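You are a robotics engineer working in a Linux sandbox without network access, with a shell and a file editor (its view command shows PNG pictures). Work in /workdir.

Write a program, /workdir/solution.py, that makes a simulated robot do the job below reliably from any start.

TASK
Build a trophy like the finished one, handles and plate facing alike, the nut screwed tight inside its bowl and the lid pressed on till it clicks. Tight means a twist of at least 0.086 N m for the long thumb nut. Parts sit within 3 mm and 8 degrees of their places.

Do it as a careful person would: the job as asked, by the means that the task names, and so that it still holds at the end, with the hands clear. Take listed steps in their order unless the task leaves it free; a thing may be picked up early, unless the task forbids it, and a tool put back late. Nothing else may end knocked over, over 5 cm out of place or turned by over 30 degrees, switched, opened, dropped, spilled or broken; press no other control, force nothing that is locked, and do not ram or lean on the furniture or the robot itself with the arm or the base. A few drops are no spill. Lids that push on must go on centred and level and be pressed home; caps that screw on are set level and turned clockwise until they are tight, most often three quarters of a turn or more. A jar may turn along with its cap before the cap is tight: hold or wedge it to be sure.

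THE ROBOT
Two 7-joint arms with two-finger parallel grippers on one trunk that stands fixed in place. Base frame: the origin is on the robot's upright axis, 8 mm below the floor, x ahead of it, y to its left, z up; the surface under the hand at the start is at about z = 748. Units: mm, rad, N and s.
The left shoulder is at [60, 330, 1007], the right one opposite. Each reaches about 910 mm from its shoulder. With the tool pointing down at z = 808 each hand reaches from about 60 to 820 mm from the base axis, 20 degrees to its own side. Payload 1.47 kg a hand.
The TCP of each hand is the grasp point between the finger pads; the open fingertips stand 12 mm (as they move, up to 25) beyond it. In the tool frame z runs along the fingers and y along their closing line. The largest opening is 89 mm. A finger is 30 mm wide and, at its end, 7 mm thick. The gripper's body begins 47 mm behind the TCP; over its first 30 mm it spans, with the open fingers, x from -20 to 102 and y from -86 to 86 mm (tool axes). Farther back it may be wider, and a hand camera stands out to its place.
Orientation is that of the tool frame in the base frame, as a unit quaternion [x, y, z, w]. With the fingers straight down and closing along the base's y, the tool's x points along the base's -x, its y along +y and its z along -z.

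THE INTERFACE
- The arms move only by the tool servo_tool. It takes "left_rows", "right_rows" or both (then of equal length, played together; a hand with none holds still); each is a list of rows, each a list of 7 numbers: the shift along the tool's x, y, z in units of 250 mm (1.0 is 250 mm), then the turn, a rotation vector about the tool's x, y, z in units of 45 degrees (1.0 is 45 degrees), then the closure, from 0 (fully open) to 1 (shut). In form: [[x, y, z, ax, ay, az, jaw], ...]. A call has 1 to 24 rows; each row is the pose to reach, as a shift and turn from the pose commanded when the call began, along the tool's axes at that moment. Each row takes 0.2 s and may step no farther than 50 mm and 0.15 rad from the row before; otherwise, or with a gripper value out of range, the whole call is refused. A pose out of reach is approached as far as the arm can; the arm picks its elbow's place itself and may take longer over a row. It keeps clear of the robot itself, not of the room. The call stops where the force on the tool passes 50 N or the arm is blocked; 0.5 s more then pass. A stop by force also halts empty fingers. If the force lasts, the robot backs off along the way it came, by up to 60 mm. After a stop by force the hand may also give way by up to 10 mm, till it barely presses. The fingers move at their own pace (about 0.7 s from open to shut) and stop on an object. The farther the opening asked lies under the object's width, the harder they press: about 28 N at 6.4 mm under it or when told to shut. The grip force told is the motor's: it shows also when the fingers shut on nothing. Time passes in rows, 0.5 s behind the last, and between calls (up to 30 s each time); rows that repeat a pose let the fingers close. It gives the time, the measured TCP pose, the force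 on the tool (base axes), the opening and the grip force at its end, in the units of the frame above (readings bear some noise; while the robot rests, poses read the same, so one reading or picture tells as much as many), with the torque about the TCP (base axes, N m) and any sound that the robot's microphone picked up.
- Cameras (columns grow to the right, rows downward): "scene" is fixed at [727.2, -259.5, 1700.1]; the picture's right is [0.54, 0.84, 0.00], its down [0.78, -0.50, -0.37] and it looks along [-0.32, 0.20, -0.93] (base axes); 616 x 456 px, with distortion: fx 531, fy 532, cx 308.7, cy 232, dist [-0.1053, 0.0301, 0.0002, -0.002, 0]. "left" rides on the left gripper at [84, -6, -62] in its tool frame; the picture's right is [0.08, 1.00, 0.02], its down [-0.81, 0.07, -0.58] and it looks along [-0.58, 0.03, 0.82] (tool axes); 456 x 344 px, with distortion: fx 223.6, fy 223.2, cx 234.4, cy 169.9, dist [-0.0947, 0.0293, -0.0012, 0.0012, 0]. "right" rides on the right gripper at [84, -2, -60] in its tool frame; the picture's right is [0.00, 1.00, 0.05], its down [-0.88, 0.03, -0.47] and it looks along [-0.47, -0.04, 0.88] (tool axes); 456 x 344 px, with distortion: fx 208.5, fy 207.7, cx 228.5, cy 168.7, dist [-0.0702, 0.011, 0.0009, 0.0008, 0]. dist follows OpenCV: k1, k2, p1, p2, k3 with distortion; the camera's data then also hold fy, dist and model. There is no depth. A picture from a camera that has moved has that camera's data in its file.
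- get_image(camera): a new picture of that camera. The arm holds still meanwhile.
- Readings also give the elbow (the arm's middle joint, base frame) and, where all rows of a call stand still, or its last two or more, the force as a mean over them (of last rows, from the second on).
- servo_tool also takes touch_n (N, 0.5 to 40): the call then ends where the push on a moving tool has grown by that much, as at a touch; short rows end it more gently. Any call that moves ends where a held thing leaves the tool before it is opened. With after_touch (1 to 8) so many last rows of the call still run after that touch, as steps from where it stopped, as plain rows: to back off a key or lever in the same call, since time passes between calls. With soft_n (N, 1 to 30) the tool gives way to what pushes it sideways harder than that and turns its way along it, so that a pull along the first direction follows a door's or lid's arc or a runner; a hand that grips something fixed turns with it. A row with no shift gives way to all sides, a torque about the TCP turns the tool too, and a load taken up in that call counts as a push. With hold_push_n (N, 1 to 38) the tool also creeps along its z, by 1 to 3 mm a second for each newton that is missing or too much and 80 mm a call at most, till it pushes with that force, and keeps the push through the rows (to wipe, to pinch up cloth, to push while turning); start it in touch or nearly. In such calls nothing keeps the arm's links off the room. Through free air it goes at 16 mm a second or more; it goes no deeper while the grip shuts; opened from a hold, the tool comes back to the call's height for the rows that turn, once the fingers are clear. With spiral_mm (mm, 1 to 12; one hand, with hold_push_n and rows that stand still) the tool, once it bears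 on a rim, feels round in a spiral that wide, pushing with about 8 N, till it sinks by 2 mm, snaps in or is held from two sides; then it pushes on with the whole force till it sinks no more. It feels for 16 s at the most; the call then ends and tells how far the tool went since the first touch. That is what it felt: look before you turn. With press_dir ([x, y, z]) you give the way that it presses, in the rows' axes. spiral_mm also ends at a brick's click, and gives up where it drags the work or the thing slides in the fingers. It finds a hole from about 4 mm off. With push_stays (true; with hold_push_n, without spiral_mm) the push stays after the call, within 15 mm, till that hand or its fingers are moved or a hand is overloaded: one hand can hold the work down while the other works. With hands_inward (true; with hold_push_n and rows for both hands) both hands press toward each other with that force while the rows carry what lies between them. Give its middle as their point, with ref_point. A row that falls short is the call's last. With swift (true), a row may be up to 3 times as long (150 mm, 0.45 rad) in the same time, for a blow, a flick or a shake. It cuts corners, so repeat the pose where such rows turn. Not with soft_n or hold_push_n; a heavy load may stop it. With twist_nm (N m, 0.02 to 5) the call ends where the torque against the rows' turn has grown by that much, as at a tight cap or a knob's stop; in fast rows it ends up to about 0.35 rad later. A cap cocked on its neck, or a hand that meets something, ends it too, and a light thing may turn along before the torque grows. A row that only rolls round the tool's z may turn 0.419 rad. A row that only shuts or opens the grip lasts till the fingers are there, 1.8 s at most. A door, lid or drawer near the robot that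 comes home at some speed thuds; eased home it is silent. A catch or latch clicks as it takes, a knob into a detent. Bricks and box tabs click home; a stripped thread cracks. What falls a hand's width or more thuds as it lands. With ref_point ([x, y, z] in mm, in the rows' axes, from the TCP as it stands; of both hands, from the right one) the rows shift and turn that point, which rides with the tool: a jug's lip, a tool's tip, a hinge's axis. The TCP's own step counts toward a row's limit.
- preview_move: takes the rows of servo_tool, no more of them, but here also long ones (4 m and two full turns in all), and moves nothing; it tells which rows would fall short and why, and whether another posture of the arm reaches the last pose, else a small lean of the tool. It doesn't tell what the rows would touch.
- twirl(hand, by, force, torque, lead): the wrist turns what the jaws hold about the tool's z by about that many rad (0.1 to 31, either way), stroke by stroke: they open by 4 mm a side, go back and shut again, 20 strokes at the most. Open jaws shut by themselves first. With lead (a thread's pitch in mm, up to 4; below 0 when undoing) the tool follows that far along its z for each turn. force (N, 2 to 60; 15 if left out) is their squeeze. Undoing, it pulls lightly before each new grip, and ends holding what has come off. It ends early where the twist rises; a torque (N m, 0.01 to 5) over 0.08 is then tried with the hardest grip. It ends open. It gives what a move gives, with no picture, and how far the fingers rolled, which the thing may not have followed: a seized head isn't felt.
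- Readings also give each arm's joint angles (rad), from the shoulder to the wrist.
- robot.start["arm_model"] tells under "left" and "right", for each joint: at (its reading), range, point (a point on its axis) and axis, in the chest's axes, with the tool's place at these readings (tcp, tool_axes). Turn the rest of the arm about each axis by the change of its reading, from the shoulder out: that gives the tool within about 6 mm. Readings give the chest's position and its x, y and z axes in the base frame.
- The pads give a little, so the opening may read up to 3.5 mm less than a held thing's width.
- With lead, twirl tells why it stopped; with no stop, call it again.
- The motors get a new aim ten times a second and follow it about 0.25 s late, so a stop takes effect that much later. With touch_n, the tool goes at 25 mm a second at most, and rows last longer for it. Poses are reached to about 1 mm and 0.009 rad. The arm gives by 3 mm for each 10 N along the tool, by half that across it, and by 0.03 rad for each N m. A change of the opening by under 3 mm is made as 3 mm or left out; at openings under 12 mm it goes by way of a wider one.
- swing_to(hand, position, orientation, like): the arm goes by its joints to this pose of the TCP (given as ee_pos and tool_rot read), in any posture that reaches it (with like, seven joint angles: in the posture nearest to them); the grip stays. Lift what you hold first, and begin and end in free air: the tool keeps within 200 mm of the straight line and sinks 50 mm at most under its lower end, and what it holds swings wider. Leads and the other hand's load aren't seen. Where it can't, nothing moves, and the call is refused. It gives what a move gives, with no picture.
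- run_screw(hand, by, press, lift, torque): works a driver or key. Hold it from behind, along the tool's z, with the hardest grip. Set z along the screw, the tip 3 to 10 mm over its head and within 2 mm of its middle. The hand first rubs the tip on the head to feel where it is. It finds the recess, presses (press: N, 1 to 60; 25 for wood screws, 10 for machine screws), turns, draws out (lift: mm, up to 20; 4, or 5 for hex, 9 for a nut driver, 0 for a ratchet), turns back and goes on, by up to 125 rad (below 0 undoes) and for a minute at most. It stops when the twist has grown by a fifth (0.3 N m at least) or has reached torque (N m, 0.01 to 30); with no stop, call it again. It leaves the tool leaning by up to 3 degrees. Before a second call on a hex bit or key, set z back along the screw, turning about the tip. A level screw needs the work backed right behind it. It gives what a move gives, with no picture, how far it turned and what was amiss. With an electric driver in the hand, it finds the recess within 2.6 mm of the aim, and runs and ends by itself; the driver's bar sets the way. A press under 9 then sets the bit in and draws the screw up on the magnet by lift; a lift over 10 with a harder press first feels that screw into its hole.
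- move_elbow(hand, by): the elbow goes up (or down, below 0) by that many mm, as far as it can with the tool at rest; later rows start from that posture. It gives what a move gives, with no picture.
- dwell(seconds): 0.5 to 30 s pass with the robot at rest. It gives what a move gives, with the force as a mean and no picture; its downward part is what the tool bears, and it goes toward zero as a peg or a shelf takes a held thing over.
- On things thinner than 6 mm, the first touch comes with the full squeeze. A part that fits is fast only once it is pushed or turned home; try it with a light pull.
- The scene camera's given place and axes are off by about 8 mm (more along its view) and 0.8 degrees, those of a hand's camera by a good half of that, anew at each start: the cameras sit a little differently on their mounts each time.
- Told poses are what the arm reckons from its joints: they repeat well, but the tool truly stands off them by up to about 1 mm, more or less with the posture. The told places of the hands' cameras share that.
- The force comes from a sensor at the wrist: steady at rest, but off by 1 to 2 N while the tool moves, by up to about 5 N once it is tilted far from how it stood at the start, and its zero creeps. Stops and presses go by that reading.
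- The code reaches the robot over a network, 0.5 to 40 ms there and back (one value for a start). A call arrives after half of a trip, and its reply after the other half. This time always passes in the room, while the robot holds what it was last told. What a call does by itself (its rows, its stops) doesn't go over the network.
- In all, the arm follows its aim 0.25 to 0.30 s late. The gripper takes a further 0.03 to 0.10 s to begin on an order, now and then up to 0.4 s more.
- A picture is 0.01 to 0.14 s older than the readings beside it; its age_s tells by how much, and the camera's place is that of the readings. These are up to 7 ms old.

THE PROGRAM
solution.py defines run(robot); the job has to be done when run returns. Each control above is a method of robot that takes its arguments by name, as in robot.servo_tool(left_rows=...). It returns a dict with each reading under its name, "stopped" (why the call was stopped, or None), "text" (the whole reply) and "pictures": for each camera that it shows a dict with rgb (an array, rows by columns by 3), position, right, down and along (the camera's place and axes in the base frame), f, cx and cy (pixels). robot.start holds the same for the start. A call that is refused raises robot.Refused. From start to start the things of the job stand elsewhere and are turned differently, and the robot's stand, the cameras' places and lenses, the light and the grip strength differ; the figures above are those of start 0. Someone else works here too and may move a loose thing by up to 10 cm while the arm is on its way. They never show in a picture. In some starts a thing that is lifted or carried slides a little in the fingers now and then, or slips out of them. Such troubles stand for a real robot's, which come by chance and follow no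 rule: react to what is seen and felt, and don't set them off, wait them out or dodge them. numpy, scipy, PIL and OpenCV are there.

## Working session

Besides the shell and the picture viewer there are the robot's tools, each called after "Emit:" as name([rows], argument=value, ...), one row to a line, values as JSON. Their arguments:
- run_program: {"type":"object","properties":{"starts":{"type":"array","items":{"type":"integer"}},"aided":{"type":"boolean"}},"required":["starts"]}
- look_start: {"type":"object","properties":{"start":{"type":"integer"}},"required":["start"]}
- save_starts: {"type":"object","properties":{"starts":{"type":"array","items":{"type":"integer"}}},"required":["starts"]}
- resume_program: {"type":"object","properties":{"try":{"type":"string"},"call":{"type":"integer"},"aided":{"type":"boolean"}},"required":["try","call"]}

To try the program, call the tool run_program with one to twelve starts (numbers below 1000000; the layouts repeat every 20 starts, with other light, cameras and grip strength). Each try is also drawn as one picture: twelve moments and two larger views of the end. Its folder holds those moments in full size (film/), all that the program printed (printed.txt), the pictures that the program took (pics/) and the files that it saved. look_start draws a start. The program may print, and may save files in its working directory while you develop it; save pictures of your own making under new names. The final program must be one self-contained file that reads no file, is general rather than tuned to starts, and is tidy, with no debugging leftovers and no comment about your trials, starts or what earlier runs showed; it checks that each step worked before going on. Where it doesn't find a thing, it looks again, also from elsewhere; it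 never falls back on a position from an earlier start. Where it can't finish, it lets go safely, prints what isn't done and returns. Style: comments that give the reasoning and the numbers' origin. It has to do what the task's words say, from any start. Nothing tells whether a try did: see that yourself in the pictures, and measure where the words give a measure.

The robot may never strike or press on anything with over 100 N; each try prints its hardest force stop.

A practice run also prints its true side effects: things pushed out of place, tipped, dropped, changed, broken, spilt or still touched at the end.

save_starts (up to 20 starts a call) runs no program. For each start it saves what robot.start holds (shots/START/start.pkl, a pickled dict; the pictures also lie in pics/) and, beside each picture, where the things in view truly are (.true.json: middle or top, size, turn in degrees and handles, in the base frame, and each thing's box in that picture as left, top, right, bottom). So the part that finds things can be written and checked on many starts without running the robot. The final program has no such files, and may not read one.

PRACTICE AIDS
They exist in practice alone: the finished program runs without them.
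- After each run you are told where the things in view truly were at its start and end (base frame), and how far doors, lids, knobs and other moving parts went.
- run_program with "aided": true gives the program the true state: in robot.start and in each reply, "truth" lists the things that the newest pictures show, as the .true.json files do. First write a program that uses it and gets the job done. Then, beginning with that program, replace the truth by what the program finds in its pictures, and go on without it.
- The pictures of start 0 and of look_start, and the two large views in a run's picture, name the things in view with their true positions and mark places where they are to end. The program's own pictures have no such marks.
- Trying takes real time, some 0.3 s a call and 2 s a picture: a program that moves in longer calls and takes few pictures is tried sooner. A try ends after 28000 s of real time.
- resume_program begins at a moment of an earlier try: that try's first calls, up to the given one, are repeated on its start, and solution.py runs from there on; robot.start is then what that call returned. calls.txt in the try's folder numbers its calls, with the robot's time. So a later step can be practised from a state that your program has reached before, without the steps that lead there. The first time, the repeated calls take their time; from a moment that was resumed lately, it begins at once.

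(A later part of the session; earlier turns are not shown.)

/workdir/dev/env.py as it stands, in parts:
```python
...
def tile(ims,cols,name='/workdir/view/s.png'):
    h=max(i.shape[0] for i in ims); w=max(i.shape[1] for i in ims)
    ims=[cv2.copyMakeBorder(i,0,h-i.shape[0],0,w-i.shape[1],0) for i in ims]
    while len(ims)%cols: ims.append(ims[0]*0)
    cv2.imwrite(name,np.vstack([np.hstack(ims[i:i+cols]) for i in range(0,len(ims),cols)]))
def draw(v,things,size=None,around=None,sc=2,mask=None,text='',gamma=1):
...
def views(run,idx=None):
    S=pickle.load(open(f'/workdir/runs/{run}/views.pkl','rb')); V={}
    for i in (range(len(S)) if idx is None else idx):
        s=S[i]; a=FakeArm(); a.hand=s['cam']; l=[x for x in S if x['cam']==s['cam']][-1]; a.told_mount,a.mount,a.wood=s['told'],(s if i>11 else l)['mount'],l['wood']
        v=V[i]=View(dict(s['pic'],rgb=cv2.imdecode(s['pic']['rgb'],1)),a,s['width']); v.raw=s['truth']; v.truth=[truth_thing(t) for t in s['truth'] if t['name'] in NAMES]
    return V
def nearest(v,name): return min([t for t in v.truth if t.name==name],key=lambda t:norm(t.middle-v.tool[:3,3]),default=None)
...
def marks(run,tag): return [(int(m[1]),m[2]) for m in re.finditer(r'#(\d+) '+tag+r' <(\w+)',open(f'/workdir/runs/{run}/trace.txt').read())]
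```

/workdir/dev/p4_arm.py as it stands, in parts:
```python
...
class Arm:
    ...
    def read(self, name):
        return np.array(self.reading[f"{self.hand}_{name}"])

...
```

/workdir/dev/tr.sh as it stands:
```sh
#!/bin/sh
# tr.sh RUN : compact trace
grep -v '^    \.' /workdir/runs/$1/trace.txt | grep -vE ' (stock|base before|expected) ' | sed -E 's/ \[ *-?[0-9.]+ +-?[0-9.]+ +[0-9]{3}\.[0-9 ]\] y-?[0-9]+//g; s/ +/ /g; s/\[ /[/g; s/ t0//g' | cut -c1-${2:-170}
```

```bash
cd /workdir && cat dev/p4_arm.py dev/p5_plan.py
```

```text
# ---------------------------------------------------------------------- the arms

class Setback(Exception):
    """A step didn't work out."""


# A swing may sink by 50 mm, and still has to pass over a 218 mm trophy.
CRUISE = NOMINAL_TABLE + 305


def tool_pose(position, yaw, tilt=0.0):
    """Fingers down and the camera toward yaw; a tilt above 0 then raises the camera."""
    return pose(position) @ turn(yaw * Z) @ turn(np.pi * X) @ turn(tilt * Y)


def raised(at, height):
    return pose(height * Z) @ at


def between(start, end, step):
    """Poses on the way from start to end, no more than step mm and 0.12 rad apart."""
    change = inv(start) @ end
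    shift, twist = change[:3, 3], turn_of(change)
    count = 1 + int(max(norm(shift) / step, norm(twist) / 0.12))
    return [start @ pose(shift * k / count) @ turn(twist * k / count) for k in range(1, count + 1)]


# Behind the fingers, as the other hand's camera shows it: the gripper's body, its cable
# plug, the camera, its strut and the wrist.
HAND = [np.vstack([box((-27, 27), (-46, 46), (-47,)), box((-38, 38), (-54, 54), (-160,))]),
        box((-62, -30), (-25, 25), (-128, -86)),
        slab([(69, -64), (102, -47), (128, -95), (90, -115)], 52),
        box((30, 115), (-22, 22), (-132, -100)),
        revolved([(55, -300), (55, -160)], 8)]


@functools.cache
def hand_shape(opening, width, lift):
    """The space that the hand sweeps as it closes to a width and as it is lifted."""
    fingers = map(np.vstack, zip(finger_pieces(opening), finger_pieces(width)))
    return Shape([np.vstack([piece, piece + lift]) for piece in [*fingers, *HAND]])


def room(at, points, opening=OPEN, width=OPEN):
    """The gap between the points and a hand that comes straight down to this pose."""
    shape = hand_shape(opening, width, tuple(np.round(50 * at[2, :3]) * 5))
    points = moved(inv(at), points)
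    near = ((points > shape.corners.min(0) - 30) & (points < shape.corners.max(0) + 30)).all(1)
    return shape.distance(points[near]).min(initial=30)


class Arm:
    """One arm with its gripper and its camera."""

    def __init__(self, robot, hand):
        self.robot, self.hand, self.reading = robot, hand, robot.start
        self.side = 1 if hand == "left" else -1
        model = robot.start["arm_model"][hand]
        chest = pose(robot.start["chest position"], np.transpose(robot.start["chest axes"]))
        self.points, self.axes = moved(chest, model["point"]), model["axis"] @ chest[:3, :3].T
        self.model_angles, self.ranges = np.array(model["at"]), np.array(model["range"])
        self.model_tool = chest @ pose(model["tcp"], np.transpose(model["tool_axes"]))
        self.ranges[3, 1] = 2.6                # the elbow is straight at 2.74
        self.aim, self.opening = self.tool, OPEN       # rows count from the commanded pose
        self.told_mount = self.mount = inv(self.tool) @ told_pose(robot.start["pictures"][hand])
        self.wood, self.shunned = np.zeros(3), []

    def read(self, name):
        return np.array(self.reading[f"{self.hand}_{name}"])

    @property
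    def tool(self):
        return pose(self.read("ee_pos"), Rotation.from_quat(self.read("tool_rot")).as_matrix())

    @property
    def width(self):
        return float(self.read("grip_width"))

    def picture(self):
        return self.robot.get_image(camera=self.hand)["pictures"][self.hand]

    def view(self):
        return View(self.picture(), self, self.width)

    def forward(self, angles):
        """The tool's pose, and the joints' points and axes."""
        chain, points, axes = pose(), [], []
        for point, axis, change in zip(self.points, self.axes, angles - self.model_angles):
            points.append(moved(chain, point))
            axes.append(chain[:3, :3] @ axis)
            joint = turn(axis * change)
            joint[:3, 3] = point - joint[:3, :3] @ point
            chain = chain @ joint
        return chain @ self.model_tool, np.array(points), np.array(axes)

    def posture(self, at):
        """Joint angles for a pose, elbow up and 0.2 rad inside their ranges, or None."""
        wrist = moved(at, -247 * Z) - self.points[0]
        if norm(wrist) > 725:                  # the arm's whole length up to there
            return None
        bearing = heading(wrist)
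        roll = wrapped(heading(at[:3, 1]) + np.pi / 2 - bearing)
        angles = np.array([bearing * self.axes[0, 2], 0, 0, 1.9, 0, 1.2, self.side * roll])
        freedom = np.array([1, 1, 0.15, 1, 1, 1, 1])   # the third joint would lower the elbow
        for _ in range(25):
            tool, points, axes = self.forward(angles)
            error = np.r_[(at - tool)[:3, 3] / 300, turn_of(at @ inv(tool))]
            if abs(error).max() < 2e-3:
                return angles
            effect = np.c_[np.cross(axes, tool[:3, 3] - points) / 300, axes].T * freedom
            step = freedom * (effect.T @ np.linalg.solve(effect @ effect.T + 1e-3 * np.eye(6), error))
            angles = np.clip(angles + step / max(1, abs(step).max() / 0.4),
                             self.ranges[:, 0] + 0.2, self.ranges[:, 1] - 0.2)
        return None

    def reaches(self, *poses):
        """Whether the joints allow these poses, and the robot hasn't balked at the like."""
        return not any(norm((at - other)[:2, 3]) < 80 and norm(turn_of(inv(at) @ other)) < 0.25
                       for at in poses for other in self.shunned
                       ) and all(self.posture(at) is not None for at in poses)

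    def within_reach(self, at):
        """The pose, drawn toward the shoulder as far as it must be."""
        inward = unit((self.points[0] - at[:3, 3]) * (X + Y))
        for pull in range(0, 300, 15):
            if self.posture(pose(pull * inward) @ at) is not None:
                return pose(pull * inward) @ at
        return at

    def climb(self, at, height):
        """The way up from a pose to a height."""
        rise = max(height - at[2, 3], 0)
        return [at] + [self.within_reach(step) for step in between(at, raised(at, rise), 40)]

    def servo(self, poses, **options):
        """One call with a row for each pose. Returns whether a touch ended it."""
        start = self.aim
        rows = np.array([[*change[:3, 3] / 250, *turn_of(change) / rad(45), 1 - self.opening / OPEN]
                         for change in inv(start) @ np.array(poses)])
        self.reading = self.robot.servo_tool(**{f"{self.hand}_rows": rows.tolist()}, **options)
        trace_call(self, poses[-1], options)
        stopped = self.reading["stopped"] or ""
        if "row's line" in stopped:            # after a touch the aim stays on the line
            way = unit((poses[-1] - start)[:3, 3])
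            self.aim = pose(way * (way @ (self.tool - start)[:3, 3])) @ start
            return True
        self.aim = self.tool if stopped or "hold_push_n" in options else poses[-1]
        if stopped and ("hold_push_n" not in options or "left the tool" in stopped):
            raise Setback(stopped)
        return False

    def follow(self, way, step=40.0, **options):
        """Moves through the poses, step mm a row. Returns whether a touch ended the move."""
        for _ in range(3):
            poses = [at for ends in zip([self.aim] + way, way) for at in between(*ends, step)]
            if any(self.servo(poses[k:k + 20], **options) for k in range(0, len(poses), 20)):
                return True
            error = inv(self.aim) @ self.tool
            if norm(error[:3, 3]) < 2.5 and norm(turn_of(error)) < 0.025:
                return False
            self.aim, way = self.tool, way[-1:]       # a push leaves the true aim elsewhere
        self.shunned += way
        raise Setback("the arm fell short of its aim")

    def lower(self, height, step):
        """Goes down to a height, or till it bears on something: a mere brush doesn't last."""
        before = np.inf
        while before - self.aim[2, 3] > 1:
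            before = self.aim[2, 3]
            if not self.follow([raised(self.aim, height - before)], step, touch_n=3.5):
                return False
        return True

    def set_jaws(self, opening):
        self.opening = opening
        self.servo([self.aim])

    def push_down(self, force, poses, **options):
        self.servo(poses, hold_push_n=force, press_dir=(-self.aim[2, :3]).tolist(), **options)

    def swing(self, at):
        angles = self.posture(at)
        try:
            self.reading = self.robot.swing_to(
                hand=self.hand, position=at[:3, 3].tolist(),
                orientation=Rotation.from_matrix(at[:3, :3]).as_quat().tolist(),
                like=(self.read("joint angles") if angles is None else angles).tolist())
        except self.robot.Refused as refusal:
            self.shunned.append(at)
            raise Setback(refusal) from refusal
        trace_call(self, at, {})
        self.aim = self.tool if self.reading["stopped"] else at
        if self.reading["stopped"]:
            raise Setback(self.reading["stopped"])

    def travel(self, at, opening=OPEN):
        """Takes the empty hand up, over everything, and down to a pose."""
        if self.aim[2, 3] < CRUISE - 15:
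            self.follow(self.climb(self.aim, CRUISE)[1:])
        descent = self.climb(at, CRUISE)[::-1]
        self.swing(descent[0])
        if opening != self.opening or at[2, 3] < CRUISE:
            self.opening = opening
            self.follow(descent)

    def park(self):
        """Out to its own side, where the other arm never comes."""
        parked = tool_pose((300, self.side * 520, 1100), self.side * 0.6)
        if not np.allclose(self.aim, parked):
            self.travel(parked)


# ---------------------------------------------------------------- choosing a grip

# Each part's width between the pads, and how far above its foot the fingertips stay. The
# column is held high so that the palm ends above the rod, the stem by its middle bead,
# the nut by what stands out of the bowl, and the lid by its star.
GRIPS = {"plate": (3, 19), "plinth": (54, 3), "collar": (41.5, 2), "column": (31.5, 31),
         "stem": (21, 11), "bowl": (58, 20), "nut": (16, 27), "lid": (7, 35)}
SIDE_GRIPS = {"nut": (22, 5, -12), "column": (8,), "stem": (8,)}   # the same, for parts that lie
HOVER = 70.0               # a part is looked at from this far above its grip, and lifted so far

Move = collections.namedtuple("Move", "merit arm hold opening twin postures")


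def grips(part, at):
    """The ways to hold a part across its y, as the tool's poses in the part's frame."""
    width, height = GRIPS[part.name]
    up, tip = at[2, :3], fingertip(width)
    if up[2] > 0.9:
        # Tilted by 35 degrees, the hand lets the rod pass between its body and its camera.
        # On a low part the fingers' lower corners then do the holding, 2 mm off the floor.
        for yaw, tilt in itertools.product((0, np.pi)[:1 + (part.name == "plate")], rad((0, 18, 35, -15))):
            slope = abs(np.sin(tilt))
            inset = min(15, max(height - 2, 1.7) / (slope + 1e-6))
            yield (tool_pose(max(height, 2 + inset * slope) * Z, yaw, tilt)
                   @ pose((np.sign(tilt) * (15 - inset), 0, -tip)))
    elif part.name in SIDE_GRIPS and abs(up[2]) < 0.5:
        for height, yaw, tilt in itertools.product(SIDE_GRIPS[part.name], (0, np.pi),
                                                   rad((90, 75, -90, -75))):
            hand = tool_pose(0, yaw, tilt)
            if hand[:3, 2] @ up < 0:
                corners = moved(hand, box((-15, 15), (0,), (tip,)))
                lowest = np.array([height, (part.shape.corners @ up).min() + 2, 0])
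                ways = np.array([Z, up, Y])
                yield pose(np.linalg.solve(ways, lowest - (ways @ corners.T).min(1))) @ hand


def twins(name, at):
    """The turns about its own z that leave a standing part as it is."""
    if at[2, 2] < 0.9 or name == "plate":
        return [pose()]
    return [turn(angle * Z) for angle in np.arange(0, 6.28, PERIOD.get(name, rad(7.5)))]


def stances(bench, arms, part, at, grip, rise, gaps):
    """For each arm that can, its roomiest way to hold a part at a pose and rise from there:
    the merit, the twin, the jaws' opening and the posture after the rise."""
    width, options = GRIPS[part.name][0], []
    if moved(at @ grip, np.vstack(HAND))[:, 2].min() < bench.table + 15:
        return {}
    points, clutter = (cloud[norm((cloud - at[:3, 3])[:, :2], axis=1) < reach]
                       for cloud, reach in ((bench.obstacles(part), 400), (bench.clutter, 80)))
    floor = moved(at, part.shape.corners)[:, 2].min()
    points[points[:, 2] < floor + 1.5] -= 6 * Z          # the tips may come near to the floor
    for twin, gap in itertools.product(twins(part.name, at), gaps):
        tool, opening = at @ twin @ grip, max(width + gap, 14)    # the jaws shun less than 12
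        gap = min(room(tool, points, opening, width), gap / 2 if len(gaps) > 1 else 8)
        if gap > 1:
            options.append((gap + np.clip(room(tool, clutter, opening, width), -2, 2), twin, opening))
    options.sort(key=lambda option: -option[0])
    best = {}
    for arm in arms:
        for merit, twin, opening in options:
            if arm in best and best[arm][0] > merit - 0.3:
                break
            above = arm.posture(raised(at @ twin @ grip, rise))
            if above is not None and arm.reaches(at @ twin @ grip):
                merit -= max(abs(above[6]) - 2, 0) + 3 * max(above[3] - 2.1, 0)   # ease of the joints
                if arm not in best or merit > best[arm][0]:
                    best[arm] = merit, twin, opening, above
    return best


def moves(bench, arms, part, start, lift, goal, rise):
    """The ways for one hand to lift a part and lower it to a goal, the best first."""
    found = []
    for grip in grips(part, start):
        takes = stances(bench, arms, part, start, grip, lift, (16, 7))
        puts = stances(bench, list(takes), part, goal, grip, rise, (8,)) if takes else {}
        for arm, (merit, twin, _, posture) in puts.items():
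            first_merit, first_twin, opening, first_posture = takes[arm]
            tilt = np.arcsin((start @ grip)[2, 0])
            found.append(Move(first_merit + merit - max(3 * tilt, -8 * tilt), arm, first_twin @ grip,
                              opening, twin @ inv(first_twin), (first_posture, posture)))
    return sorted(found, key=lambda move: -move.merit)


def carrying_way(bench, part, move, end):
    """The lowest way to a pose on which the hand and the part pass over everything."""
    arm, points = move.arm, bench.obstacles(part)
    # Going as the joints would keeps each of them inside its range.
    arc = [arm.forward(angles)[0] for angles in np.linspace(*move.postures, 16)[1:-1]]
    lowest = max(arm.aim[2, 3], end[2, 3])
    for height in lowest + np.arange(0, 250, 25):
        level = [raised(at, height - at[2, 3]) for at in arc]
        if all(room(at, points, move.opening, move.opening) > 12
               and Thing(part.name, at @ inv(move.hold)).distance(points).min() > 12 for at in level):
            return (arm.climb(arm.aim, height)[1:] + [arm.within_reach(at) for at in level]
                    + arm.climb(end, height)[::-1])
    raise Setback("there is no free way")
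```

```bash
cd /workdir && cat dev/p6_task.py dev/trace.py
```

```text
# ----------------------------------------------------------------------- the job

# Where the left hand takes its pictures (x, y, yaw and tilt in degrees); the right mirrors it.
SURVEY = [(440, 470, 0, 30), (440, 250, 0, 30), (440, 30, 0, 30),
          (560, 120, -90, 10), (520, 200, -165, 10), (560, 330, 90, 10)]
NUT_TRAVEL = 6.0           # from resting on the thread to tight: six turns of 1 mm
ABOVE = 35.0               # from this far over the rod, the camera sees its tip past the part


def entry_height(name):
    """The height above the table at which a part's foot meets what guides it."""
    return {"plate": BASE_TOP + POST_HEIGHT, "lid": 162.0}.get(name, ROD_TOP)


def is_upright(part):
    return part.pose[2, 2] > 0.9


class Builder:
    def __init__(self, robot):
        self.arms = [Arm(robot, "left"), Arm(robot, "right")]
        self.todo = list(PLACES)
        self.bench = self.held = None

    # ---- looking

    def go(self, arm, at, opening=OPEN):
        """Takes an empty hand to a pose, with the other one out of its way."""
        for other in self.arms:
            if other is not arm:
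                other.park()
        arm.travel(at, opening)

    def widest(self, at, least):
        """How far the jaws may open here, to give the camera a free view."""
        points = self.bench.obstacles()
        return max([least] + [width for width in (50, OPEN) if room(at, points, width, least) > 10])

    def survey(self):
        fingers, views = [], []
        for arm in self.arms:
            pictures = []
            for x, y, yaw, tilt in SURVEY:
                self.go(arm, tool_pose((x, arm.side * y, CRUISE), arm.side * rad(yaw), rad(tilt)))
                pictures.append(arm.picture())
            views += [View(picture, arm, OPEN) for picture in pictures]
            # In the mean of all pictures only the fingers stay sharp.
            mean = np.uint8(np.mean([picture["rgb"] for picture in pictures], 0))
            fingers.append(View(dict(pictures[0], rgb=mean), arm, OPEN))
        if self.bench is None:
            self.bench = Bench(fingers, views)
        else:
            self.bench.find_trays(views, np.zeros(1))
            names = [name for name, _ in self.todo]
            self.bench.take_stock(views, names, names)
        trace("SURVEY", self.bench.table, *self.bench.trays, self.bench.base)

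    def look_at(self, point, bearing, distance=170):
        """A picture of a point from about 60 degrees above it, and from about this side."""
        points = self.bench.obstacles()
        arms = sorted(self.arms, key=lambda arm: norm(arm.aim[:3, 3] - point))
        for slack, farther, arm, (yaw, tilt) in itertools.product(
                rad((0, 20, -20, 40, -40)), (0, 40, 90), arms, rad([(0, 0), (180, 60)])):
            at = tool_pose(0, bearing + slack + yaw, tilt)
            at[:3, 3] = point - moved(at @ arm.mount, (distance + farther) * Z)
            if at[2, 3] > self.bench.table + 70 and room(at, points) > 15 and arm.reaches(at):
                self.go(arm, at)
                return arm.view()
        raise Setback("no camera can get near")

    def forget(self, part, why):
        self.bench.parts = [other for other in self.bench.parts if other is not part]
        raise Setback(f"the {part.name} {why}")

    def confirm(self, part, views, earlier=()):
        """Corrects a part's pose by closer pictures, or forgets it if it isn't there."""
        others = self.bench.others(part)
        probe = fit(Thing(part.name, part.pose), views, RESTING, (8, 6, 4, 3, 2), others)
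        trace("confirm", probe)
        if probe.support < 0.3:
            self.forget(part, "isn't where it was")
        part.pose = fit(part if earlier else probe, [*views, *earlier], others=others).pose

    def inspect(self, part):
        """Looks at both sides of the plate or of a lying nut to tell which is which."""
        axis = {"plate": Y, "nut": Z}[part.name]
        views = [self.look_at(part.middle, heading(part.pose[:3, :3] @ (side * axis))) for side in (-1, 1)]
        self.confirm(part, views)
        if part.name == "plate":
            marks = [lettering(view, part, side) for view, side in zip(views, (-1, 1))]
        else:
            marks = [has_hole(view, part, height) for view, height in zip(views, (0, 40))]
        if marks[1] > marks[0]:
            middle = pose(part.shape.middle)
            part.pose = part.pose @ middle @ turn(np.pi * np.roll(axis, 1)) @ inv(middle)
        trace("inspect", np.array(marks) * 100, part)
        return views

    def hold_of(self, part, move, view):
        """How the part really sits in the fingers: it can slide and swing between the pads."""
        part.pose = view.tool @ inv(move.hold)
        trace("expected", part)
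        fit(part, [view], (3, 0.1, 0.3, 1e-4, 0.003, 1e-4), (6, 4, 3, 2, 2), axes=view.tool[:3, :3])
        trace("in hand", part, moved(inv(view.tool), part.middle) - moved(inv(move.hold), part.shape.middle))
        return inv(part.pose) @ view.tool

    def find_base(self, view, part):
        base = self.bench.base
        before = base.pose
        fit(base, [view], RESTING, (6, 4, 3, 2, 2), [part])
        trace("base", base)
        if base.support < 0.35:
            base.pose, self.bench.parts = before, []
            raise Setback("the base isn't where it was")

    def check_seat(self, part, place, view):
        """Makes sure that a part that was let go sits within its 3 mm and 8 degrees."""
        base = self.bench.base
        part.pose = base.pose @ place
        self.find_base(view, part)
        seat, steps = base.pose @ place, np.arange(-2.0, 3)
        found = search(part.name, [view], seat[:3, 3] + box(steps, steps, (0,)),
                       [pose(axes=seat[:3, :3]) @ rest for rest in resting_poses(part.name)])
        trace("placed", *found)
        if not found or fit(found[0], [view], others=[base]).support < 0.33:
            self.forget(part, "isn't on the trophy")
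        part.pose = found[0].pose
        error = inv(seat) @ part.pose
        twist = wrapped(turn_of(error)[2], PERIOD[part.name]) if part.name in PERIOD else 0
        if norm(error[:2, 3]) > 2.7 or abs(twist) > rad(5):
            raise Setback(f"the {part.name} sits askew")

    # ---- handling

    def pick(self, part, move, lift, views):
        arm, width = move.arm, GRIPS[part.name][0]
        above = raised(part.pose @ move.hold, lift)
        self.go(arm, above, self.widest(above, move.opening))
        self.confirm(part, [arm.view()], views)
        take, arm.opening = part.pose @ move.hold, move.opening
        arm.follow([arm.aim, raised(take, lift)])
        if arm.lower(take[2, 3], 4) and arm.aim[2, 3] > take[2, 3] + 1:
            self.bench.felt.append(moved(arm.aim, box((-10, 10), (-arm.width / 2 - 4, arm.width / 2 + 4),
                                                      (fingertip(arm.width),))))
            raise Setback(f"the hand met something on its way to the {part.name}")
        self.confirm(part, [arm.view()], views)
        arm.set_jaws(0)
        trace("gripped", arm.width)
        if abs(arm.width - width) > min(4.5, width / 2):
            arm.set_jaws(move.opening)
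            self.forget(part, "wasn't between the jaws")
        self.held = part, move, part.pose, lift
        arm.follow([raised(arm.aim, 15)], 5)
        arm.follow([raised(arm.aim, lift - 15)], 15)

    def set_down(self, part, move, rest, rise):
        arm = move.arm
        arm.follow(carrying_way(self.bench, part, move, raised(rest @ move.hold, rise)), 30)
        arm.lower((rest @ move.hold)[2, 3] - 3, 3)
        arm.set_jaws(max(GRIPS[part.name][0] + 8, 14))
        part.pose, self.held = rest, None
        arm.follow([raised(arm.aim, rise)], 20)

    def thread(self, part, move, place):
        """Carries the held part over its place, feels it onto the rod or into the slot,
        and lowers it until it bears."""
        arm, base = move.arm, self.bench.base
        entry = entry_height(part.name) - place[2, 3]
        arm.follow(carrying_way(self.bench, part, move,
                                raised(base.pose @ place @ move.twin @ move.hold, entry + ABOVE)), 30)
        for _ in range(3):
            view = arm.view()
            hold = self.hold_of(part, move, view)
            self.find_base(view, part)
            seat = base.pose @ place @ move.twin @ hold
            inside = seat[2, 3] + max(entry - 5, 2.5)
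            arm.follow([raised(seat, entry + 5)], 10)
            if arm.lower(inside, 1.5):
                trace("CAUGHT", arm.tool[2, 3] - seat[2, 3] - entry)
                arm.push_down(5, [arm.aim] * 3, spiral_mm=4)
                trace("spiral", (arm.tool - seat)[:3, 3] - entry * Z)
            if arm.aim[2, 3] < inside + 0.5:
                arm.lower(seat[2, 3] - 4, 3)
                trace("seated", (arm.tool - seat)[:3, 3])
                if arm.aim[2, 3] < seat[2, 3] + 3:
                    return
            arm.follow([raised(arm.aim, seat[2, 3] + entry + ABOVE - arm.aim[2, 3])], 5)
        raise Setback(f"the {part.name} doesn't go down to its place")

    def mount(self, part, move, place):
        arm, seat = move.arm, self.bench.base.pose @ place
        try:
            self.thread(part, move, place)
            if part.name == "lid":
                self.press_lid(arm)
        except Setback:
            # What slips out right over the rod may have slid down to its place.
            if arm.width > 1 or norm((arm.aim @ inv(move.hold) - seat)[:2, 3]) > 10:
                raise
        arm.set_jaws(max(GRIPS[part.name][0] + 8, 14))
        self.held = None
        clear = self.bench.table + entry_height(part.name) + ABOVE + move.hold[2, 3]
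        arm.follow([raised(arm.aim, clear - arm.aim[2, 3])], 15)
        if part.name == "plate":
            self.check_seat(part, place, self.look_at(seat[:3, 3], heading(-seat[:3, 1]), 200))
        elif part.name != "nut":
            arm.set_jaws(self.widest(arm.aim, arm.opening))
            self.check_seat(part, place, arm.view())

    def press_lid(self, arm):
        for force in (12, 20, 28, 38):
            arm.push_down(force, [arm.aim] * 8)
            if "snap" in arm.reading["text"]:
                return trace("SNAP", force)
        raise Setback("the lid didn't click")

    def tighten(self, nut, place):
        base = self.bench.base
        nut.pose = base.pose @ place
        grip = next(grips(nut, nut.pose))
        options = stances(self.bench, self.arms, nut, nut.pose, grip, 25, (16,))
        if not options:
            raise Setback("no hand reaches the nut from above")
        arm = max(options, key=lambda arm: options[arm][0])
        hold = options[arm][1] @ grip
        self.go(arm, arm.within_reach(raised(nut.pose @ hold, 45)))
        self.check_seat(nut, place, arm.view())
        at, arm.opening = base.pose @ place @ hold, 34
        arm.follow([arm.aim, raised(at, 25)])
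        arm.lower(at[2, 3], 4)
        arm.set_jaws(0)
        trace("gripped", arm.width)
        arm.push_down(4, [arm.aim] * 5)
        for _ in range(4):
            arm.reading = arm.robot.twirl(hand=arm.hand, by=30, force=20, torque=0.12, lead=1.0)
            arm.aim, arm.opening = arm.tool, arm.width
            trace_call(arm, at, {})
            if arm.reading["stopped"]:
                break
        trace("twirled", arm.reading["stopped"], (arm.tool - at)[:3, 3])
        arm.follow([raised(arm.aim, 30)], 10)
        arm.set_jaws(OPEN)
        view = arm.view()
        bowl = fit(Thing("bowl", base.pose @ PLACES[-3][1]), [view], RESTING, (6, 4, 3, 2, 2), [nut])
        trace("tight", bowl, nut, base)

    def slide_clear(self, part):
        """Drags a flat part out of a tray's corner with a fingertip's corner in its hole.
        Returns whether there was room to gain."""
        bench = self.bench
        points = np.vstack([bench.obstacles(part), bench.clutter - 10 * Z])
        points = points[norm(points - part.middle, axis=1) < 150]
        ways = np.array([np.linspace(0, shift, 6) for shift in revolved([(15, 0), (25, 0)], 16)])
        gaps = np.array([[part.distance(points - shift).min(initial=30) for shift in way] for way in ways])
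        best = (gaps[:, -1] + 3 * gaps.min(1)).argmax()
        if gaps[best, 0] > 12 or gaps[best, -1] < gaps[best, 0] + 4:
            return False
        shift, points = ways[best, -1], bench.obstacles(part)
        for slack, side, arm in itertools.product(rad((0, 45, -45, 90, -90, 135, -135, 180)), (1, -1), self.arms):
            hook = (tool_pose(0, heading(-shift) + slack, rad(35)) @ turn(side * rad(28) * X)
                    @ pose((15, -7 * side, -fingertip(0))))
            at = pose(moved(part.pose, 2 * part.shape.middle)) @ hook
            ends = at, pose(shift) @ at, raised(at, HOVER)
            if all(room(end, points, 0, 0) > 2 for end in ends) and arm.reaches(*ends):
                break
        else:
            return False
        self.go(arm, ends[2], self.widest(ends[2], 0))
        self.confirm(part, [arm.view()])
        at, arm.opening = pose(moved(part.pose, 2 * part.shape.middle)) @ hook, 0
        arm.follow([arm.aim, raised(at, 40)])
        arm.lower(at[2, 3] - 6, 2.5)
        trace("hook", (arm.tool - at)[:3, 3], np.degrees(slack))
        if abs(arm.aim[2, 3] - at[2, 3] + 2) < 3.5:
            arm.push_down(5, between(arm.aim, pose(shift) @ arm.aim, 2))
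        arm.follow([raised(arm.aim, HOVER)], 20)
        arm.set_jaws(self.widest(arm.aim, 0))
        view, steps = arm.view(), np.arange(-30.0, 31, 1.5)
        found = search(part.name, [view], part.pose[:3, 3] + shift / 2 + box(steps, steps, (0,)),
                       resting_poses(part.name), bench.others(part))
        if not found or found[0].support < SEEN:
            self.forget(part, "was lost from sight")
        trace("SLID", shift, found[0].middle - part.middle, found[0], *bench.trays)
        part.pose = found[0].pose
        return True

    def relay(self, part, goal, rise, views):
        """Puts a part down on a bare spot from where one hand can finish with it."""
        bench = self.bench
        reach = np.max([norm((bench.bare[:, :3] - arm.points[0])[:, :2], axis=1) for arm in self.arms], 0)
        merit = np.minimum(bench.bare[:, 3] - part.shape.radius, 20) - np.maximum(reach - 600, 0) / 5
        foot = part.middle * (X + Y) + part.corners[:, 2].min() * Z
        period = PERIOD.get(part.name, 0.1) if is_upright(part) and part.name != "plate" else 2 * np.pi
        for _ in range(4):
            spot = bench.bare[merit.argmax(), :3]
            trace("RELAY", bench.bare[merit.argmax()], merit.max())
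            merit[norm(bench.bare[:, :3] - spot, axis=1) < 60] = -np.inf
            plans = []
            for yaw in np.arange(0, period, rad(30)):
                rest = pose(spot) @ turn(yaw * Z) @ pose(-foot) @ part.pose
                first = moves(bench, self.arms, part, part.pose, HOVER, rest, HOVER)
                second = first and moves(bench, self.arms, part, rest, HOVER, goal, rise)
                if second:
                    plans.append((first[0].merit + second[0].merit, first[0], rest))
            if plans:
                _, move, rest = max(plans, key=lambda plan: plan[0])
                self.pick(part, move, HOVER, views)
                return self.set_down(part, move, rest @ move.twin, HOVER)
        self.forget(part, "can't be gripped where it is")

    def advance(self):
        """Takes one step toward getting the next part onto the trophy."""
        name, place = self.todo[0]
        if not self.bench or all(part.name != name for part in self.bench.parts):
            return self.survey()
        bench, views = self.bench, []
        parts = [part for part in bench.parts if part.name == name]
        if name == "plate" or (name == "nut" and not is_upright(parts[0])):
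            views = self.inspect(parts[0])
        rest = raised(place, NUT_TRAVEL if name == "nut" else 0)
        goal, rise = bench.base.pose @ rest, entry_height(name) - rest[2, 3] + ABOVE
        askew = [part for part in parts if norm((part.pose - goal)[:3, 3]) < 10]
        lift = rise if askew else HOVER
        plans = [(move, part) for part in askew or parts
                 for move in moves(bench, self.arms, part, part.pose, lift, goal, rise)[:1]]
        if not plans:
            if name not in ("collar", "plinth") or not self.slide_clear(parts[0]):
                self.relay(parts[0], goal, rise, views)
            return
        move, part = max(plans, key=lambda plan: plan[0].merit)
        trace("MOVE", part, move.arm.hand, move.merit, np.degrees(np.arcsin(move.hold[2, 0])), move.opening)
        self.pick(part, move, lift, views)
        self.mount(part, move, rest)
        if name == "nut":
            self.tighten(part, rest)
        bench.parts.remove(part)
        bench.base.shape = Shape(bench.base.shape.pieces + [moved(place, piece) for piece in part.shape.pieces],
                                 spacing=3.5)
        self.todo.pop(0)

    def free_hands(self):
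        """After a setback: puts back what is still held, and lifts the hands clear."""
        if self.held:
            part, move, rest, lift = self.held
            self.bench.parts = [other for other in self.bench.parts if other.name != part.name]
            if move.arm.width > 1:
                self.set_down(part, move._replace(postures=(move.arm.read("joint angles"), move.postures[0])), rest, lift)
            self.held = None
        for arm in self.arms:
            arm.follow(arm.climb(arm.aim, CRUISE))


def run(robot):
    builder = Builder(robot)
    tries = collections.Counter()
    while builder.todo and tries[len(builder.todo)] < 7:
        tries[len(builder.todo)] += 1
        try:
            builder.advance()
        except Setback as setback:
            print("SETBACK", builder.todo[0][0], str(setback)[:70])
            trace("SETBACK", setback)
            builder.free_hands()
    print("left", len(builder.todo))
    for arm in builder.arms:
        arm.park()
# ---- development only
import time as _time, pickle as _pickle
np.set_printoptions(suppress=True,precision=1,linewidth=200)
NAMES={'marble trophy base':'base','trophy plate':'plate','trophy plinth':'plinth','trophy collar':'collar','trophy column':'column','trophy stem':'stem','trophy bowl':'bowl','long thumb nut':'nut','star lid':'lid','finished trophy':'finished trophy','red trophy parts tray':'tray','blue trophy parts tray':'tray'}
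_DEV=dict(truth=[],clock=0,n=0,shots=[],log=None,quiet=False)
def _out(s):
    if _DEV['quiet']: return
    if _DEV['log'] is None: print(s)
    else: _DEV['log'].write(s+'\n'); _DEV['log'].flush()
def _fmt(x):
    if isinstance(x,Thing):
        m=moved(x.pose,SHAPES[x.name].middle); tilt=np.degrees(np.arccos(np.clip(x.pose[2,2],-1,1))); yaw=np.degrees(heading(x.pose[:3,1]))-90
        s=f"<{x.name} {x.support:.2f} {m} y{yaw:.0f} t{tilt:.0f}"
        T=[t for t in _DEV['truth'] if NAMES.get(t['name'])==x.name]
        if T:
            t=min(T,key=lambda t:norm(m-t['centre'])); s+=f" E{m-t['centre']} t{t['tilt']}"+(f" dy{wrapped(yaw-t['yaw'],360 if x.name=='plate' else np.degrees(PERIOD[x.name])):.0f}" if x.name in PERIOD else '')
        return s+'>'
    if isinstance(x,(float,np.floating)): return f'{x:.2f}'
    return str(x)
def trace(*a): _out(f"{_DEV['clock']:.0f} #{_DEV['n']-1} "+' '.join(map(_fmt,a)))
def trace_call(arm,T,options):
    L=arm.reading; _DEV['clock']=L['clock']; M=arm.tool
    extra=[l[:110] for l in L['text'].split('\n') if not l.startswith(('left_','right_','chest','clock','left joints','right joints'))]
    _out(f"    . {L['clock']} {arm.hand[0]} {M[:3,3]} e{(M-T)[:3,3]} r{norm(turn_of(M@inv(T)))*1000:.0f} F{arm.read('ft_force')} w{arm.width} q{arm.read('joint angles')} {[k for k in options if k!='press_dir'] or ''} {extra or ''}")
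def _picture(self):
    o=self.robot.get_image(camera=self.hand); _DEV['truth']=o.get('truth') or []; _DEV['n']+=1; p=o['pictures'][self.hand]
    _DEV['shots'].append(dict(pic=dict(p,rgb=cv2.imencode('.png',p['rgb'])[1]),cam=self.hand,truth=_DEV['truth'],told=self.told_mount,mount=self.mount,wood=self.wood,width=self.width))
    return p
Arm.picture=_picture
if 'run' in globals():
    _run=run
    def run(robot):
        _DEV['log']=open('trace.txt','w'); t0=_time.time()
        try: _run(robot)
        finally: _pickle.dump(_DEV['shots'],open('views.pkl','wb')); print(f"clock {_DEV['clock']:.0f} real {_time.time()-t0:.0f} pics {_DEV['n']}")
```

```bash
cd /workdir && cat dev/env.py && ls runs | tail -20 && dev/tr.sh 016_start0 200 | tail -40
```

```text
import sys,pickle,time,glob,os,json
_d='/workdir/dev/'
for _f in sorted(glob.glob(_d+'p[0-9]_*.py'))+[_d+'trace.py']: exec(compile(open(_f).read(),_f,'exec'))
np.set_printoptions(suppress=True,precision=2,linewidth=200)
class FakeArm: pass
NAMES={'marble trophy base':'base','trophy plate':'plate','trophy plinth':'plinth','trophy collar':'collar','trophy column':'column','trophy stem':'stem','trophy bowl':'bowl','long thumb nut':'nut','star lid':'lid','finished trophy':'finished trophy','red trophy parts tray':'tray','blue trophy parts tray':'tray'}
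def truth_thing(t):
    n=NAMES[t['name']]; T=pose(t['centre'])@turn(Z*rad(t['yaw']))
    if t['tilt']>45: T=T@turn(Y*np.pi/2)
    return Thing(n,T@pose(-SHAPES[n].middle))
def load(run):
    S=pickle.load(open(run+'/shots.pkl','rb')); arms={}; truth={}
    for s in S:
        for t in s.get('truth') or []:
            if t['name'] in NAMES: truth.setdefault((t['name'],round(t['centre'][1]/50) if 'collar' in t['name'] else 0),truth_thing(t))
        h=s['cam']
        if h=='scene': continue
        if h not in arms:
            a=arms[h]=FakeArm(); a.name=h; a.told_mount=inv(s['T'][h])@told_pose(s['pic']); a.mount=a.told_mount.copy()
        s['v']=View(s['pic'],arms[h],s['width'][h])
    return S,arms,list(truth.values())
def tile(ims,cols,name='/workdir/view/s.png'):
    h=max(i.shape[0] for i in ims); w=max(i.shape[1] for i in ims)
    ims=[cv2.copyMakeBorder(i,0,h-i.shape[0],0,w-i.shape[1],0) for i in ims]
    while len(ims)%cols: ims.append(ims[0]*0)
    cv2.imwrite(name,np.vstack([np.hstack(ims[i:i+cols]) for i in range(0,len(ims),cols)]))
def draw(v,things,size=None,around=None,sc=2,mask=None,text='',gamma=1):
    im=v.rgb[:,:,::-1].copy(); o=np.zeros(2); out=(int(im.shape[1]*sc),int(im.shape[0]*sc))
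    if around is not None:
        p=v.project(around); c=(p.min(0)+p.max(0))/2; r=(p.max(0)-p.min(0)).max()/2+6; sc=size/2/r; o=c-r; out=(size,size)
    im=cv2.warpAffine(im,np.array([[sc,0,-o[0]*sc],[0,sc,-o[1]*sc]]),out,flags=cv2.INTER_CUBIC)
    im=(255*(im/255.)**gamma).astype(np.uint8)
    for t in things:
        for p in v.outline(t.looks,t.pose,[x for x in things if x is not t],mask)[1]:
            cv2.circle(im,tuple(np.int32((p-o)*sc*8)),8,(0,255,0),-1,cv2.LINE_AA,3)
    cv2.putText(im,text,(3,14),0,.5,(255,255,0),1)
    return im
def true_cal(S,arms,truth,names=('base','plinth','column','collar','bowl','plate'),verbose=False):
    "mounts from the true places"
    T=[t for t in truth if t.name in names]
    for h,a in arms.items():
        V=[s['v'] for s in S if s['cam']==h and s['tag']=='cal']
        if not V: continue
        for reach in (6,5,4,3,2,2,1.5):
            A=[];B=[]
            for v in V:
                for t in T:
                    p,g,o,l=evidence(v,t.shape,t.pose,reach); A.append(-twist_terms(p,g,v.camera)); B.append(o)
            A=np.vstack(A);B=np.concatenate(B); x=np.linalg.solve(A.T@A+np.diag(1/np.square([4]*3+[.01]*3)),A.T@B)
            a.mount=a.mount@pose(x[:3])@turn(x[3:])
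        D=inv(a.told_mount)@a.mount
        if verbose: print(h,D[:3,3],np.degrees(turn_of(D)))
def finger_views():
    V=[]
    for p,t,m in pickle.load(open('/workdir/dev/fingers.pkl','rb')):
        a=FakeArm(); a.told_mount,a.mount=t,m; v=View(p,a,88.8); v.tool=np.eye(4); V.append(v)
    return V
def load_cal(r,like=None):
    S,arms,truth=load(r); D=pickle.load(open('/workdir/dev/true_mounts.pkl','rb'))[like or r]
    for h,a in arms.items(): a.mount=a.told_mount@D[h]
    return S,arms,truth
def views(run,idx=None):
    S=pickle.load(open(f'/workdir/runs/{run}/views.pkl','rb')); V={}
    for i in (range(len(S)) if idx is None else idx):
        s=S[i]; a=FakeArm(); a.hand=s['cam']; l=[x for x in S if x['cam']==s['cam']][-1]; a.told_mount,a.mount,a.wood=s['told'],(s if i>11 else l)['mount'],l['wood']
        v=V[i]=View(dict(s['pic'],rgb=cv2.imdecode(s['pic']['rgb'],1)),a,s['width']); v.raw=s['truth']; v.truth=[truth_thing(t) for t in s['truth'] if t['name'] in NAMES]
    return V
def nearest(v,name): return min([t for t in v.truth if t.name==name],key=lambda t:norm(t.middle-v.tool[:3,3]),default=None)
import re
def marks(run,tag): return [(int(m[1]),m[2]) for m in re.finditer(r'#(\d+) '+tag+r' <(\w+)',open(f'/workdir/runs/{run}/trace.txt').read())]
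008_start30
008_start31
008_start38
008_start39
009_start14
010_start14
011_start14
012_start14
013_start14
014_start14
015_start0
015_start14
015_start22
015_start27
016_start0
016_start13
016_start21
016_start22
016_start27
016_start38
405 #61 confirm <collar 0.85 E[-0.1 -0.5 -0.7]>
410 #62 confirm <collar 0.81 E[0.4 0. -0.7]>
412 #62 gripped 40.60
421 #63 in hand <collar 0.77 E[-0.3 0.1 1.2] t2> [0.3 -0.4 0.6]
421 #63 base <base 0.83 E[0.5 -0.4 -0.3] dy0>
435 #63 seated [-0.6 0. 2.6]
440 #64 base <base 0.80 E[0. -0.8 -0.3] dy0>
440 #64 placed <collar 0.76 E[0.2 0.5 -0.7]>
440 #64 MOVE <column 0.90 E[-0.2 -0.4 -0.7]> left 19.06 18.00 47.50
448 #65 confirm <column 0.84 E[-0.1 -0.4 -0.7]>
454 #66 confirm <column 0.84 E[-0. -0.4 -0.7]>
456 #66 gripped 30.40
464 #67 in hand <column 0.80 E[-0.8 -0.4 -0.6]> [0.7 -0.1 -0.3]
464 #67 base <base 0.79 E[-0.1 -0.9 -0.3] dy0>
476 #67 seated [0.5 0.1 0.5]
480 #68 base <base 0.76 E[-0.2 -1. -0.3] dy0>
480 #68 placed <column 0.67 E[-0.1 -0.6 -0.7]>
480 #68 RELAY [430. -100. 747.3 45. ] 20.00
480 #68 RELAY [440. -40. 747.3 44. ] 20.00
480 #68 RELAY [490. 0. 747.3 47.5] 20.00
480 #68 RELAY [500. -60. 747.3 33. ] 11.99
480 #68 SETBACK the collar can't be gripped where it is
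525 #80 SURVEY 747.34 <tray 0.66 E[0.4 0.3 -3.4] dy-1> <tray 0.66 E[44.9 411.5 -3.4] dy25> <base 0.70 E[0.1 -0.7 -0.3] dy-0>
525 #80 RELAY [430. -100. 747.3 44.5] 20.00
525 #80 RELAY [440. -40. 747.3 43.9] 20.00
525 #80 RELAY [490. 0. 747.3 47. ] 20.00
525 #80 RELAY [500. -60. 747.3 34. ] 12.98
525 #80 SETBACK the collar can't be gripped where it is
599 #92 SURVEY 747.34 <tray 0.66 E[0.4 0.4 -3.4] dy-1> <tray 0.69 E[43.5 409.1 -3.4] dy25> <base 0.70 E[0.1 -0.7 -0.3] dy-0>
599 #92 RELAY [430. -100. 747.3 44. ] 20.00
599 #92 RELAY [440. -40. 747.3 44. ] 20.00
599 #92 RELAY [490. 0. 747.3 48.5] 20.00
599 #92 RELAY [500. -60. 747.3 33. ] 11.99
599 #92 SETBACK the collar can't be gripped where it is
671 #104 SURVEY 747.34 <tray 0.65 E[0.6 0.1 -3.4] dy0> <tray 0.69 E[43.5 408.8 -3.4] dy25> <base 0.69 E[0.2 -0.7 -0.3] dy-0>
671 #104 RELAY [430. -100. 747.3 45.5] 20.00
671 #104 RELAY [440. -40. 747.3 43.9] 20.00
671 #104 RELAY [490. 0. 747.3 48. ] 20.00
671 #104 RELAY [500. -60. 747.3 34. ] 12.98
671 #104 SETBACK the collar can't be gripped where it is
```

```bash
cd /workdir && dev/tr.sh 016_start27 220 | tail -75
```

```text
413 #45 confirm <nut 0.46 t90 E[-0.7 0.1 -1. ] t90>
415 #45 gripped 15.70
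424 #46 in hand <nut 0.56 E[-0.1 -0.2 1.2] t180> [-1. -0.1 -0.1]
424 #46 base <base 0.42 E[1.5 0.9 -0.7] dy-0>
428 #46 CAUGHT 1.73
446 #46 spiral [1. 0.5 1.1]
448 #47 in hand <nut 0.52 E[-0.3 0.3 1.3] t180> [-1.3 -0.1 -0.3]
448 #47 base <base 0.38 E[1.5 0.6 -0.7] dy-1>
453 #47 CAUGHT 1.54
470 #47 spiral [-0.3 0.9 0.7]
473 #48 in hand <nut 0.43 E[-0.2 -0.4 1.1] t178> [-1.9 0.1 -0.2]
473 #48 base <base 0.42 E[1.5 0.3 -0.7] dy-2>
477 #48 CAUGHT 1.58
494 #48 spiral [1.5 0.4 1.3]
496 #48 SETBACK the nut doesn't go down to its place
556 #60 SURVEY 748.01 <tray 0.67 E[2.2 -0.1 -2.7] dy-1> <tray 0.64 E[-9.8 405.7 -2.7] dy-14> <base 0.67 E[0.6 0.1 -0.7] dy-1>
602 #62 confirm <nut 0.55 t90 E[0.5 0.5 -1. ] t90>
602 #62 inspect [-21.4 7.8] <nut 0.49 t90 E[0.5 0.6 -1. ] t90>
602 #62 MOVE <nut 0.49 t90 E[0.5 0.6 -1. ] t90> left 10.92 -90.00 32
608 #63 confirm <nut 0.58 t90 E[1. 0.6 -1. ] t90>
613 #64 confirm <nut 0.43 t90 E[0.6 -0.3 -1. ] t90>
614 #64 gripped 16.00
624 #65 in hand <nut 0.37 E[-0.5 -0.9 1.3] t180> [-1.3 0. -0.2]
624 #65 base <base 0.44 E[1.5 0.5 -0.7] dy-2>
628 #65 CAUGHT 1.59
646 #65 spiral [-0.7 0.3 1.1]
648 #66 in hand <nut 0.19 t1 E[-0.3 0. 0.5] t180> [-0.4 -0. -0.1]
648 #66 base <base 0.51 E[1.7 0.9 -0.7] dy-2>
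652 #66 CAUGHT 0.54
670 #66 spiral [1.4 -0.1 0.3]
672 #67 in hand <nut 0.30 E[-0.5 -0.1 -0.2] t180> [-0.6 0. -0. ]
672 #67 base <base 0.45 E[1.7 1.2 -0.7] dy-2>
677 #67 CAUGHT 0.38
694 #67 spiral [0.5 -0. 0.4]
697 #67 SETBACK the nut doesn't go down to its place
756 #79 SURVEY 748.01 <tray 0.67 E[2.3 -0.2 -2.7] dy-1> <tray 0.63 E[-10.2 406.2 -2.7] dy-14> <base 0.66 E[0.6 0.3 -0.7] dy-1>
802 #81 confirm <nut 0.49 t90 E[-0.6 1.3 -1. ] t90>
802 #81 inspect [3.5 5.6] <nut 0.50 t90 E[-0.9 1.5 -1. ] t90>
802 #81 MOVE <nut 0.50 t90 E[-0.9 1.5 -1. ] t90> left 10.88 -90.00 32
807 #82 confirm <nut 0.50 t90 E[-0.7 0.9 -1. ] t90>
813 #83 confirm <nut 0.42 t90 E[-0.6 0.9 -1. ] t90>
814 #83 gripped 16.00
823 #84 in hand <nut 0.44 E[-0.7 0.1 0.9] t179> [-0.7 -0.2 -0.4]
823 #84 base <base 0.48 E[1.5 0.8 -0.7] dy-2>
827 #84 CAUGHT 1.86
845 #84 spiral [1.2 0.7 1.3]
848 #85 in hand <nut 0.43 E[-0.5 -0.7 1.6] t180> [-1.2 -0.2 -0.3]
848 #85 base <base 0.49 E[1.3 0.5 -0.7] dy-2>
852 #85 CAUGHT 1.67
869 #85 spiral [0.5 0.2 1.4]
872 #86 in hand <nut 0.38 E[-0.4 -0.3 1.6] t180> [-1.5 -0.1 -0.4]
872 #86 base <base 0.46 E[1.6 0.7 -0.7] dy-3>
876 #86 CAUGHT 1.80
893 #86 spiral [0.1 0.4 1.4]
896 #86 SETBACK the nut doesn't go down to its place
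955 #98 SURVEY 748.01 <tray 0.67 E[2.5 -0.2 -2.7] dy-1> <tray 0.64 E[-9.9 406. -2.7] dy-14> <base 0.66 E[0.8 0.1 -0.7] dy-1>
1000 #100 confirm <nut 0.52 t90 E[0.8 0.8 -1. ] t90>
1000 #100 inspect [-18.2 10.5] <nut 0.50 t90 E[0.8 0.8 -1. ] t90>
1000 #100 MOVE <nut 0.50 t90 E[0.8 0.8 -1. ] t90> left 10.85 -90.00 32
1006 #101 confirm <nut 0.56 t90 E[0.6 1.1 -1. ] t90>
1012 #102 confirm <nut 0.46 t90 E[0.5 0.5 -1. ] t90>
1013 #102 gripped 16.00
1022 #103 in hand <nut 0.61 E[-0.5 0.4 1.5] t180> [-1.4 0.1 -0.3]
1022 #103 base <base 0.40 E[1.7 1.1 -0.7] dy-1>
1026 #103 CAUGHT 1.90
1044 #103 spiral [1.2 0.9 1.2]
1046 #104 in hand <nut 0.45 E[-0.3 0.1 0.7] t178> [-1. -0.2 -0.2]
1046 #104 base <base 0.49 E[1.8 0.9 -0.7] dy-3>
1050 #104 CAUGHT 0.98
1068 #104 spiral [-0.6 0.7 1. ]
1070 #105 in hand <nut 0.41 t1 E[0.2 -0.1 -0. ] t178> [-0.8 -0.2 -0.3]
1070 #105 base <base 0.44 E[1.8 0.3 -0.7] dy-4>
1075 #105 CAUGHT 0.78
1092 #105 spiral [1.4 0.6 0.7]
1094 #105 SETBACK the nut doesn't go down to its place
```

```bash
cd /workdir && grep -h "inspect" runs/015_start*/trace.txt runs/016_start*/trace.txt | cut -c1-120; cat > dev/t12.py <<'EOF'
exec(open('/workdir/dev/env.py').read())
ims=[]
for run in sys.argv[1:]:
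    for i,n in marks(run,r'inspect \[[^\]]*\]'):
        if n!='nut': continue
        V=views(run,[i-1,i])
        for k,v in V.items():
            t=nearest(v,'nut')
            ims.append(draw(v,[],250,t.corners,text=f'{run[-7:]} {k}'))
tile(ims,6)
EOF
python3 dev/t12.py 016_start27 016_start22 016_start13
```

```text
92 #13 inspect [ 1.1 12.7] <plate 0.72 [ 499.6 -175.9  767.2] y-170 t0 E[-0.4  0.1 -0.8] t0 dy-0>
102 #13 inspect [6.7 0.9] <plate 0.74 [ 441.9 -237.9  762.3] y13 t0 E[-0.1  0.1 -0.7] t0 dy-0>
97 #13 inspect [12.9  0.8] <plate 0.68 [ 550.9 -146.1  756.3] y-203 t0 E[ 0.9 -0.1 -0.7] t0 dy-2>
98 #13 inspect [16.1  2.6] <plate 0.73 [ 543.2 -117.4  768. ] y-187 t0 E[ 0.2 -0.4  0. ] t0 dy1>
85 #13 inspect [ 1.  11.8] <plate 0.72 [ 499.3 -175.8  767.4] y-170 t0 E[-0.7  0.2 -0.6] t0 dy-0>
314 #52 inspect [ 1.2 13.6] <plate 0.68 [ 499.4 -175.9  767.4] y-170 t0 E[-0.6  0.1 -0.6] t0 dy-0>
84 #13 inspect [9.1 2.6] <plate 0.47 [ 496.7 -158.5  750.4] y77 t0 E[-0.3 -0.5 -0.6] t0 dy0>
384 #43 inspect [ 0.8 16. ] <nut 0.50 [ 609.3 -332.6  738.4] y28 t90 E[-0.7  1.4 -0.6] t90>
434 #46 inspect [11.3  3.1] <nut 0.49 [ 609.9 -332.4  738.4] y28 t90 E[-0.1  1.6 -0.6] t90>
523 #60 inspect [ 7.2 56.6] <nut 0.48 [ 611.5 -335.5  738.4] y30 t90 E[ 1.5 -1.5 -0.6] t90>
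594 #64 inspect [75.9  2.9] <nut 0.42 [439.7 -38.5 738.4] y-209 t90 E[ 0.7  1.5 -0.6] t90>
87 #13 inspect [12.7  1.3] <plate 0.60 [ 515.4 -261.5  768.2] y-215 t0 E[-0.6  0.5 -0.8] t0 dy0>
87 #13 inspect [12.2  0.9] <plate 0.66 [ 551.2 -145.8  756.5] y-201 t0 E[ 1.2  0.2 -0.5] t0 dy0>
387 #43 inspect [1.1 8.9] <nut 0.68 [378.4 193.8 748.5] y55 t90 E[ 0.4 -1.2 -0.5] t90>
89 #13 inspect [14.7  2.2] <plate 0.62 [ 543.5 -117.2  768. ] y-188 t0 E[ 0.5 -0.2  0. ] t0 dy0>
400 #43 inspect [-16.   16.3] <nut 0.56 [556.6 302.7 760. ] y-110 t90 E[-0.4  0.7  0. ] t90>
602 #62 inspect [-21.4   7.8] <nut 0.49 [554.5 301.6 760. ] y-110 t90 E[ 0.5  0.6 -1. ] t90>
802 #81 inspect [3.5 5.6] <nut 0.50 [551.1 302.5 760. ] y-112 t90 E[-0.9  1.5 -1. ] t90>
1000 #100 inspect [-18.2  10.5] <nut 0.50 [548.8 302.8 760. ] y-111 t90 E[ 0.8  0.8 -1. ] t90>
106 #14 inspect [ 0.5 13. ] <plate 0.65 [ 502.  -249.2  760.2] y-82 t0 E[ 0.  -0.2  0.2] t0 dy-0>
```

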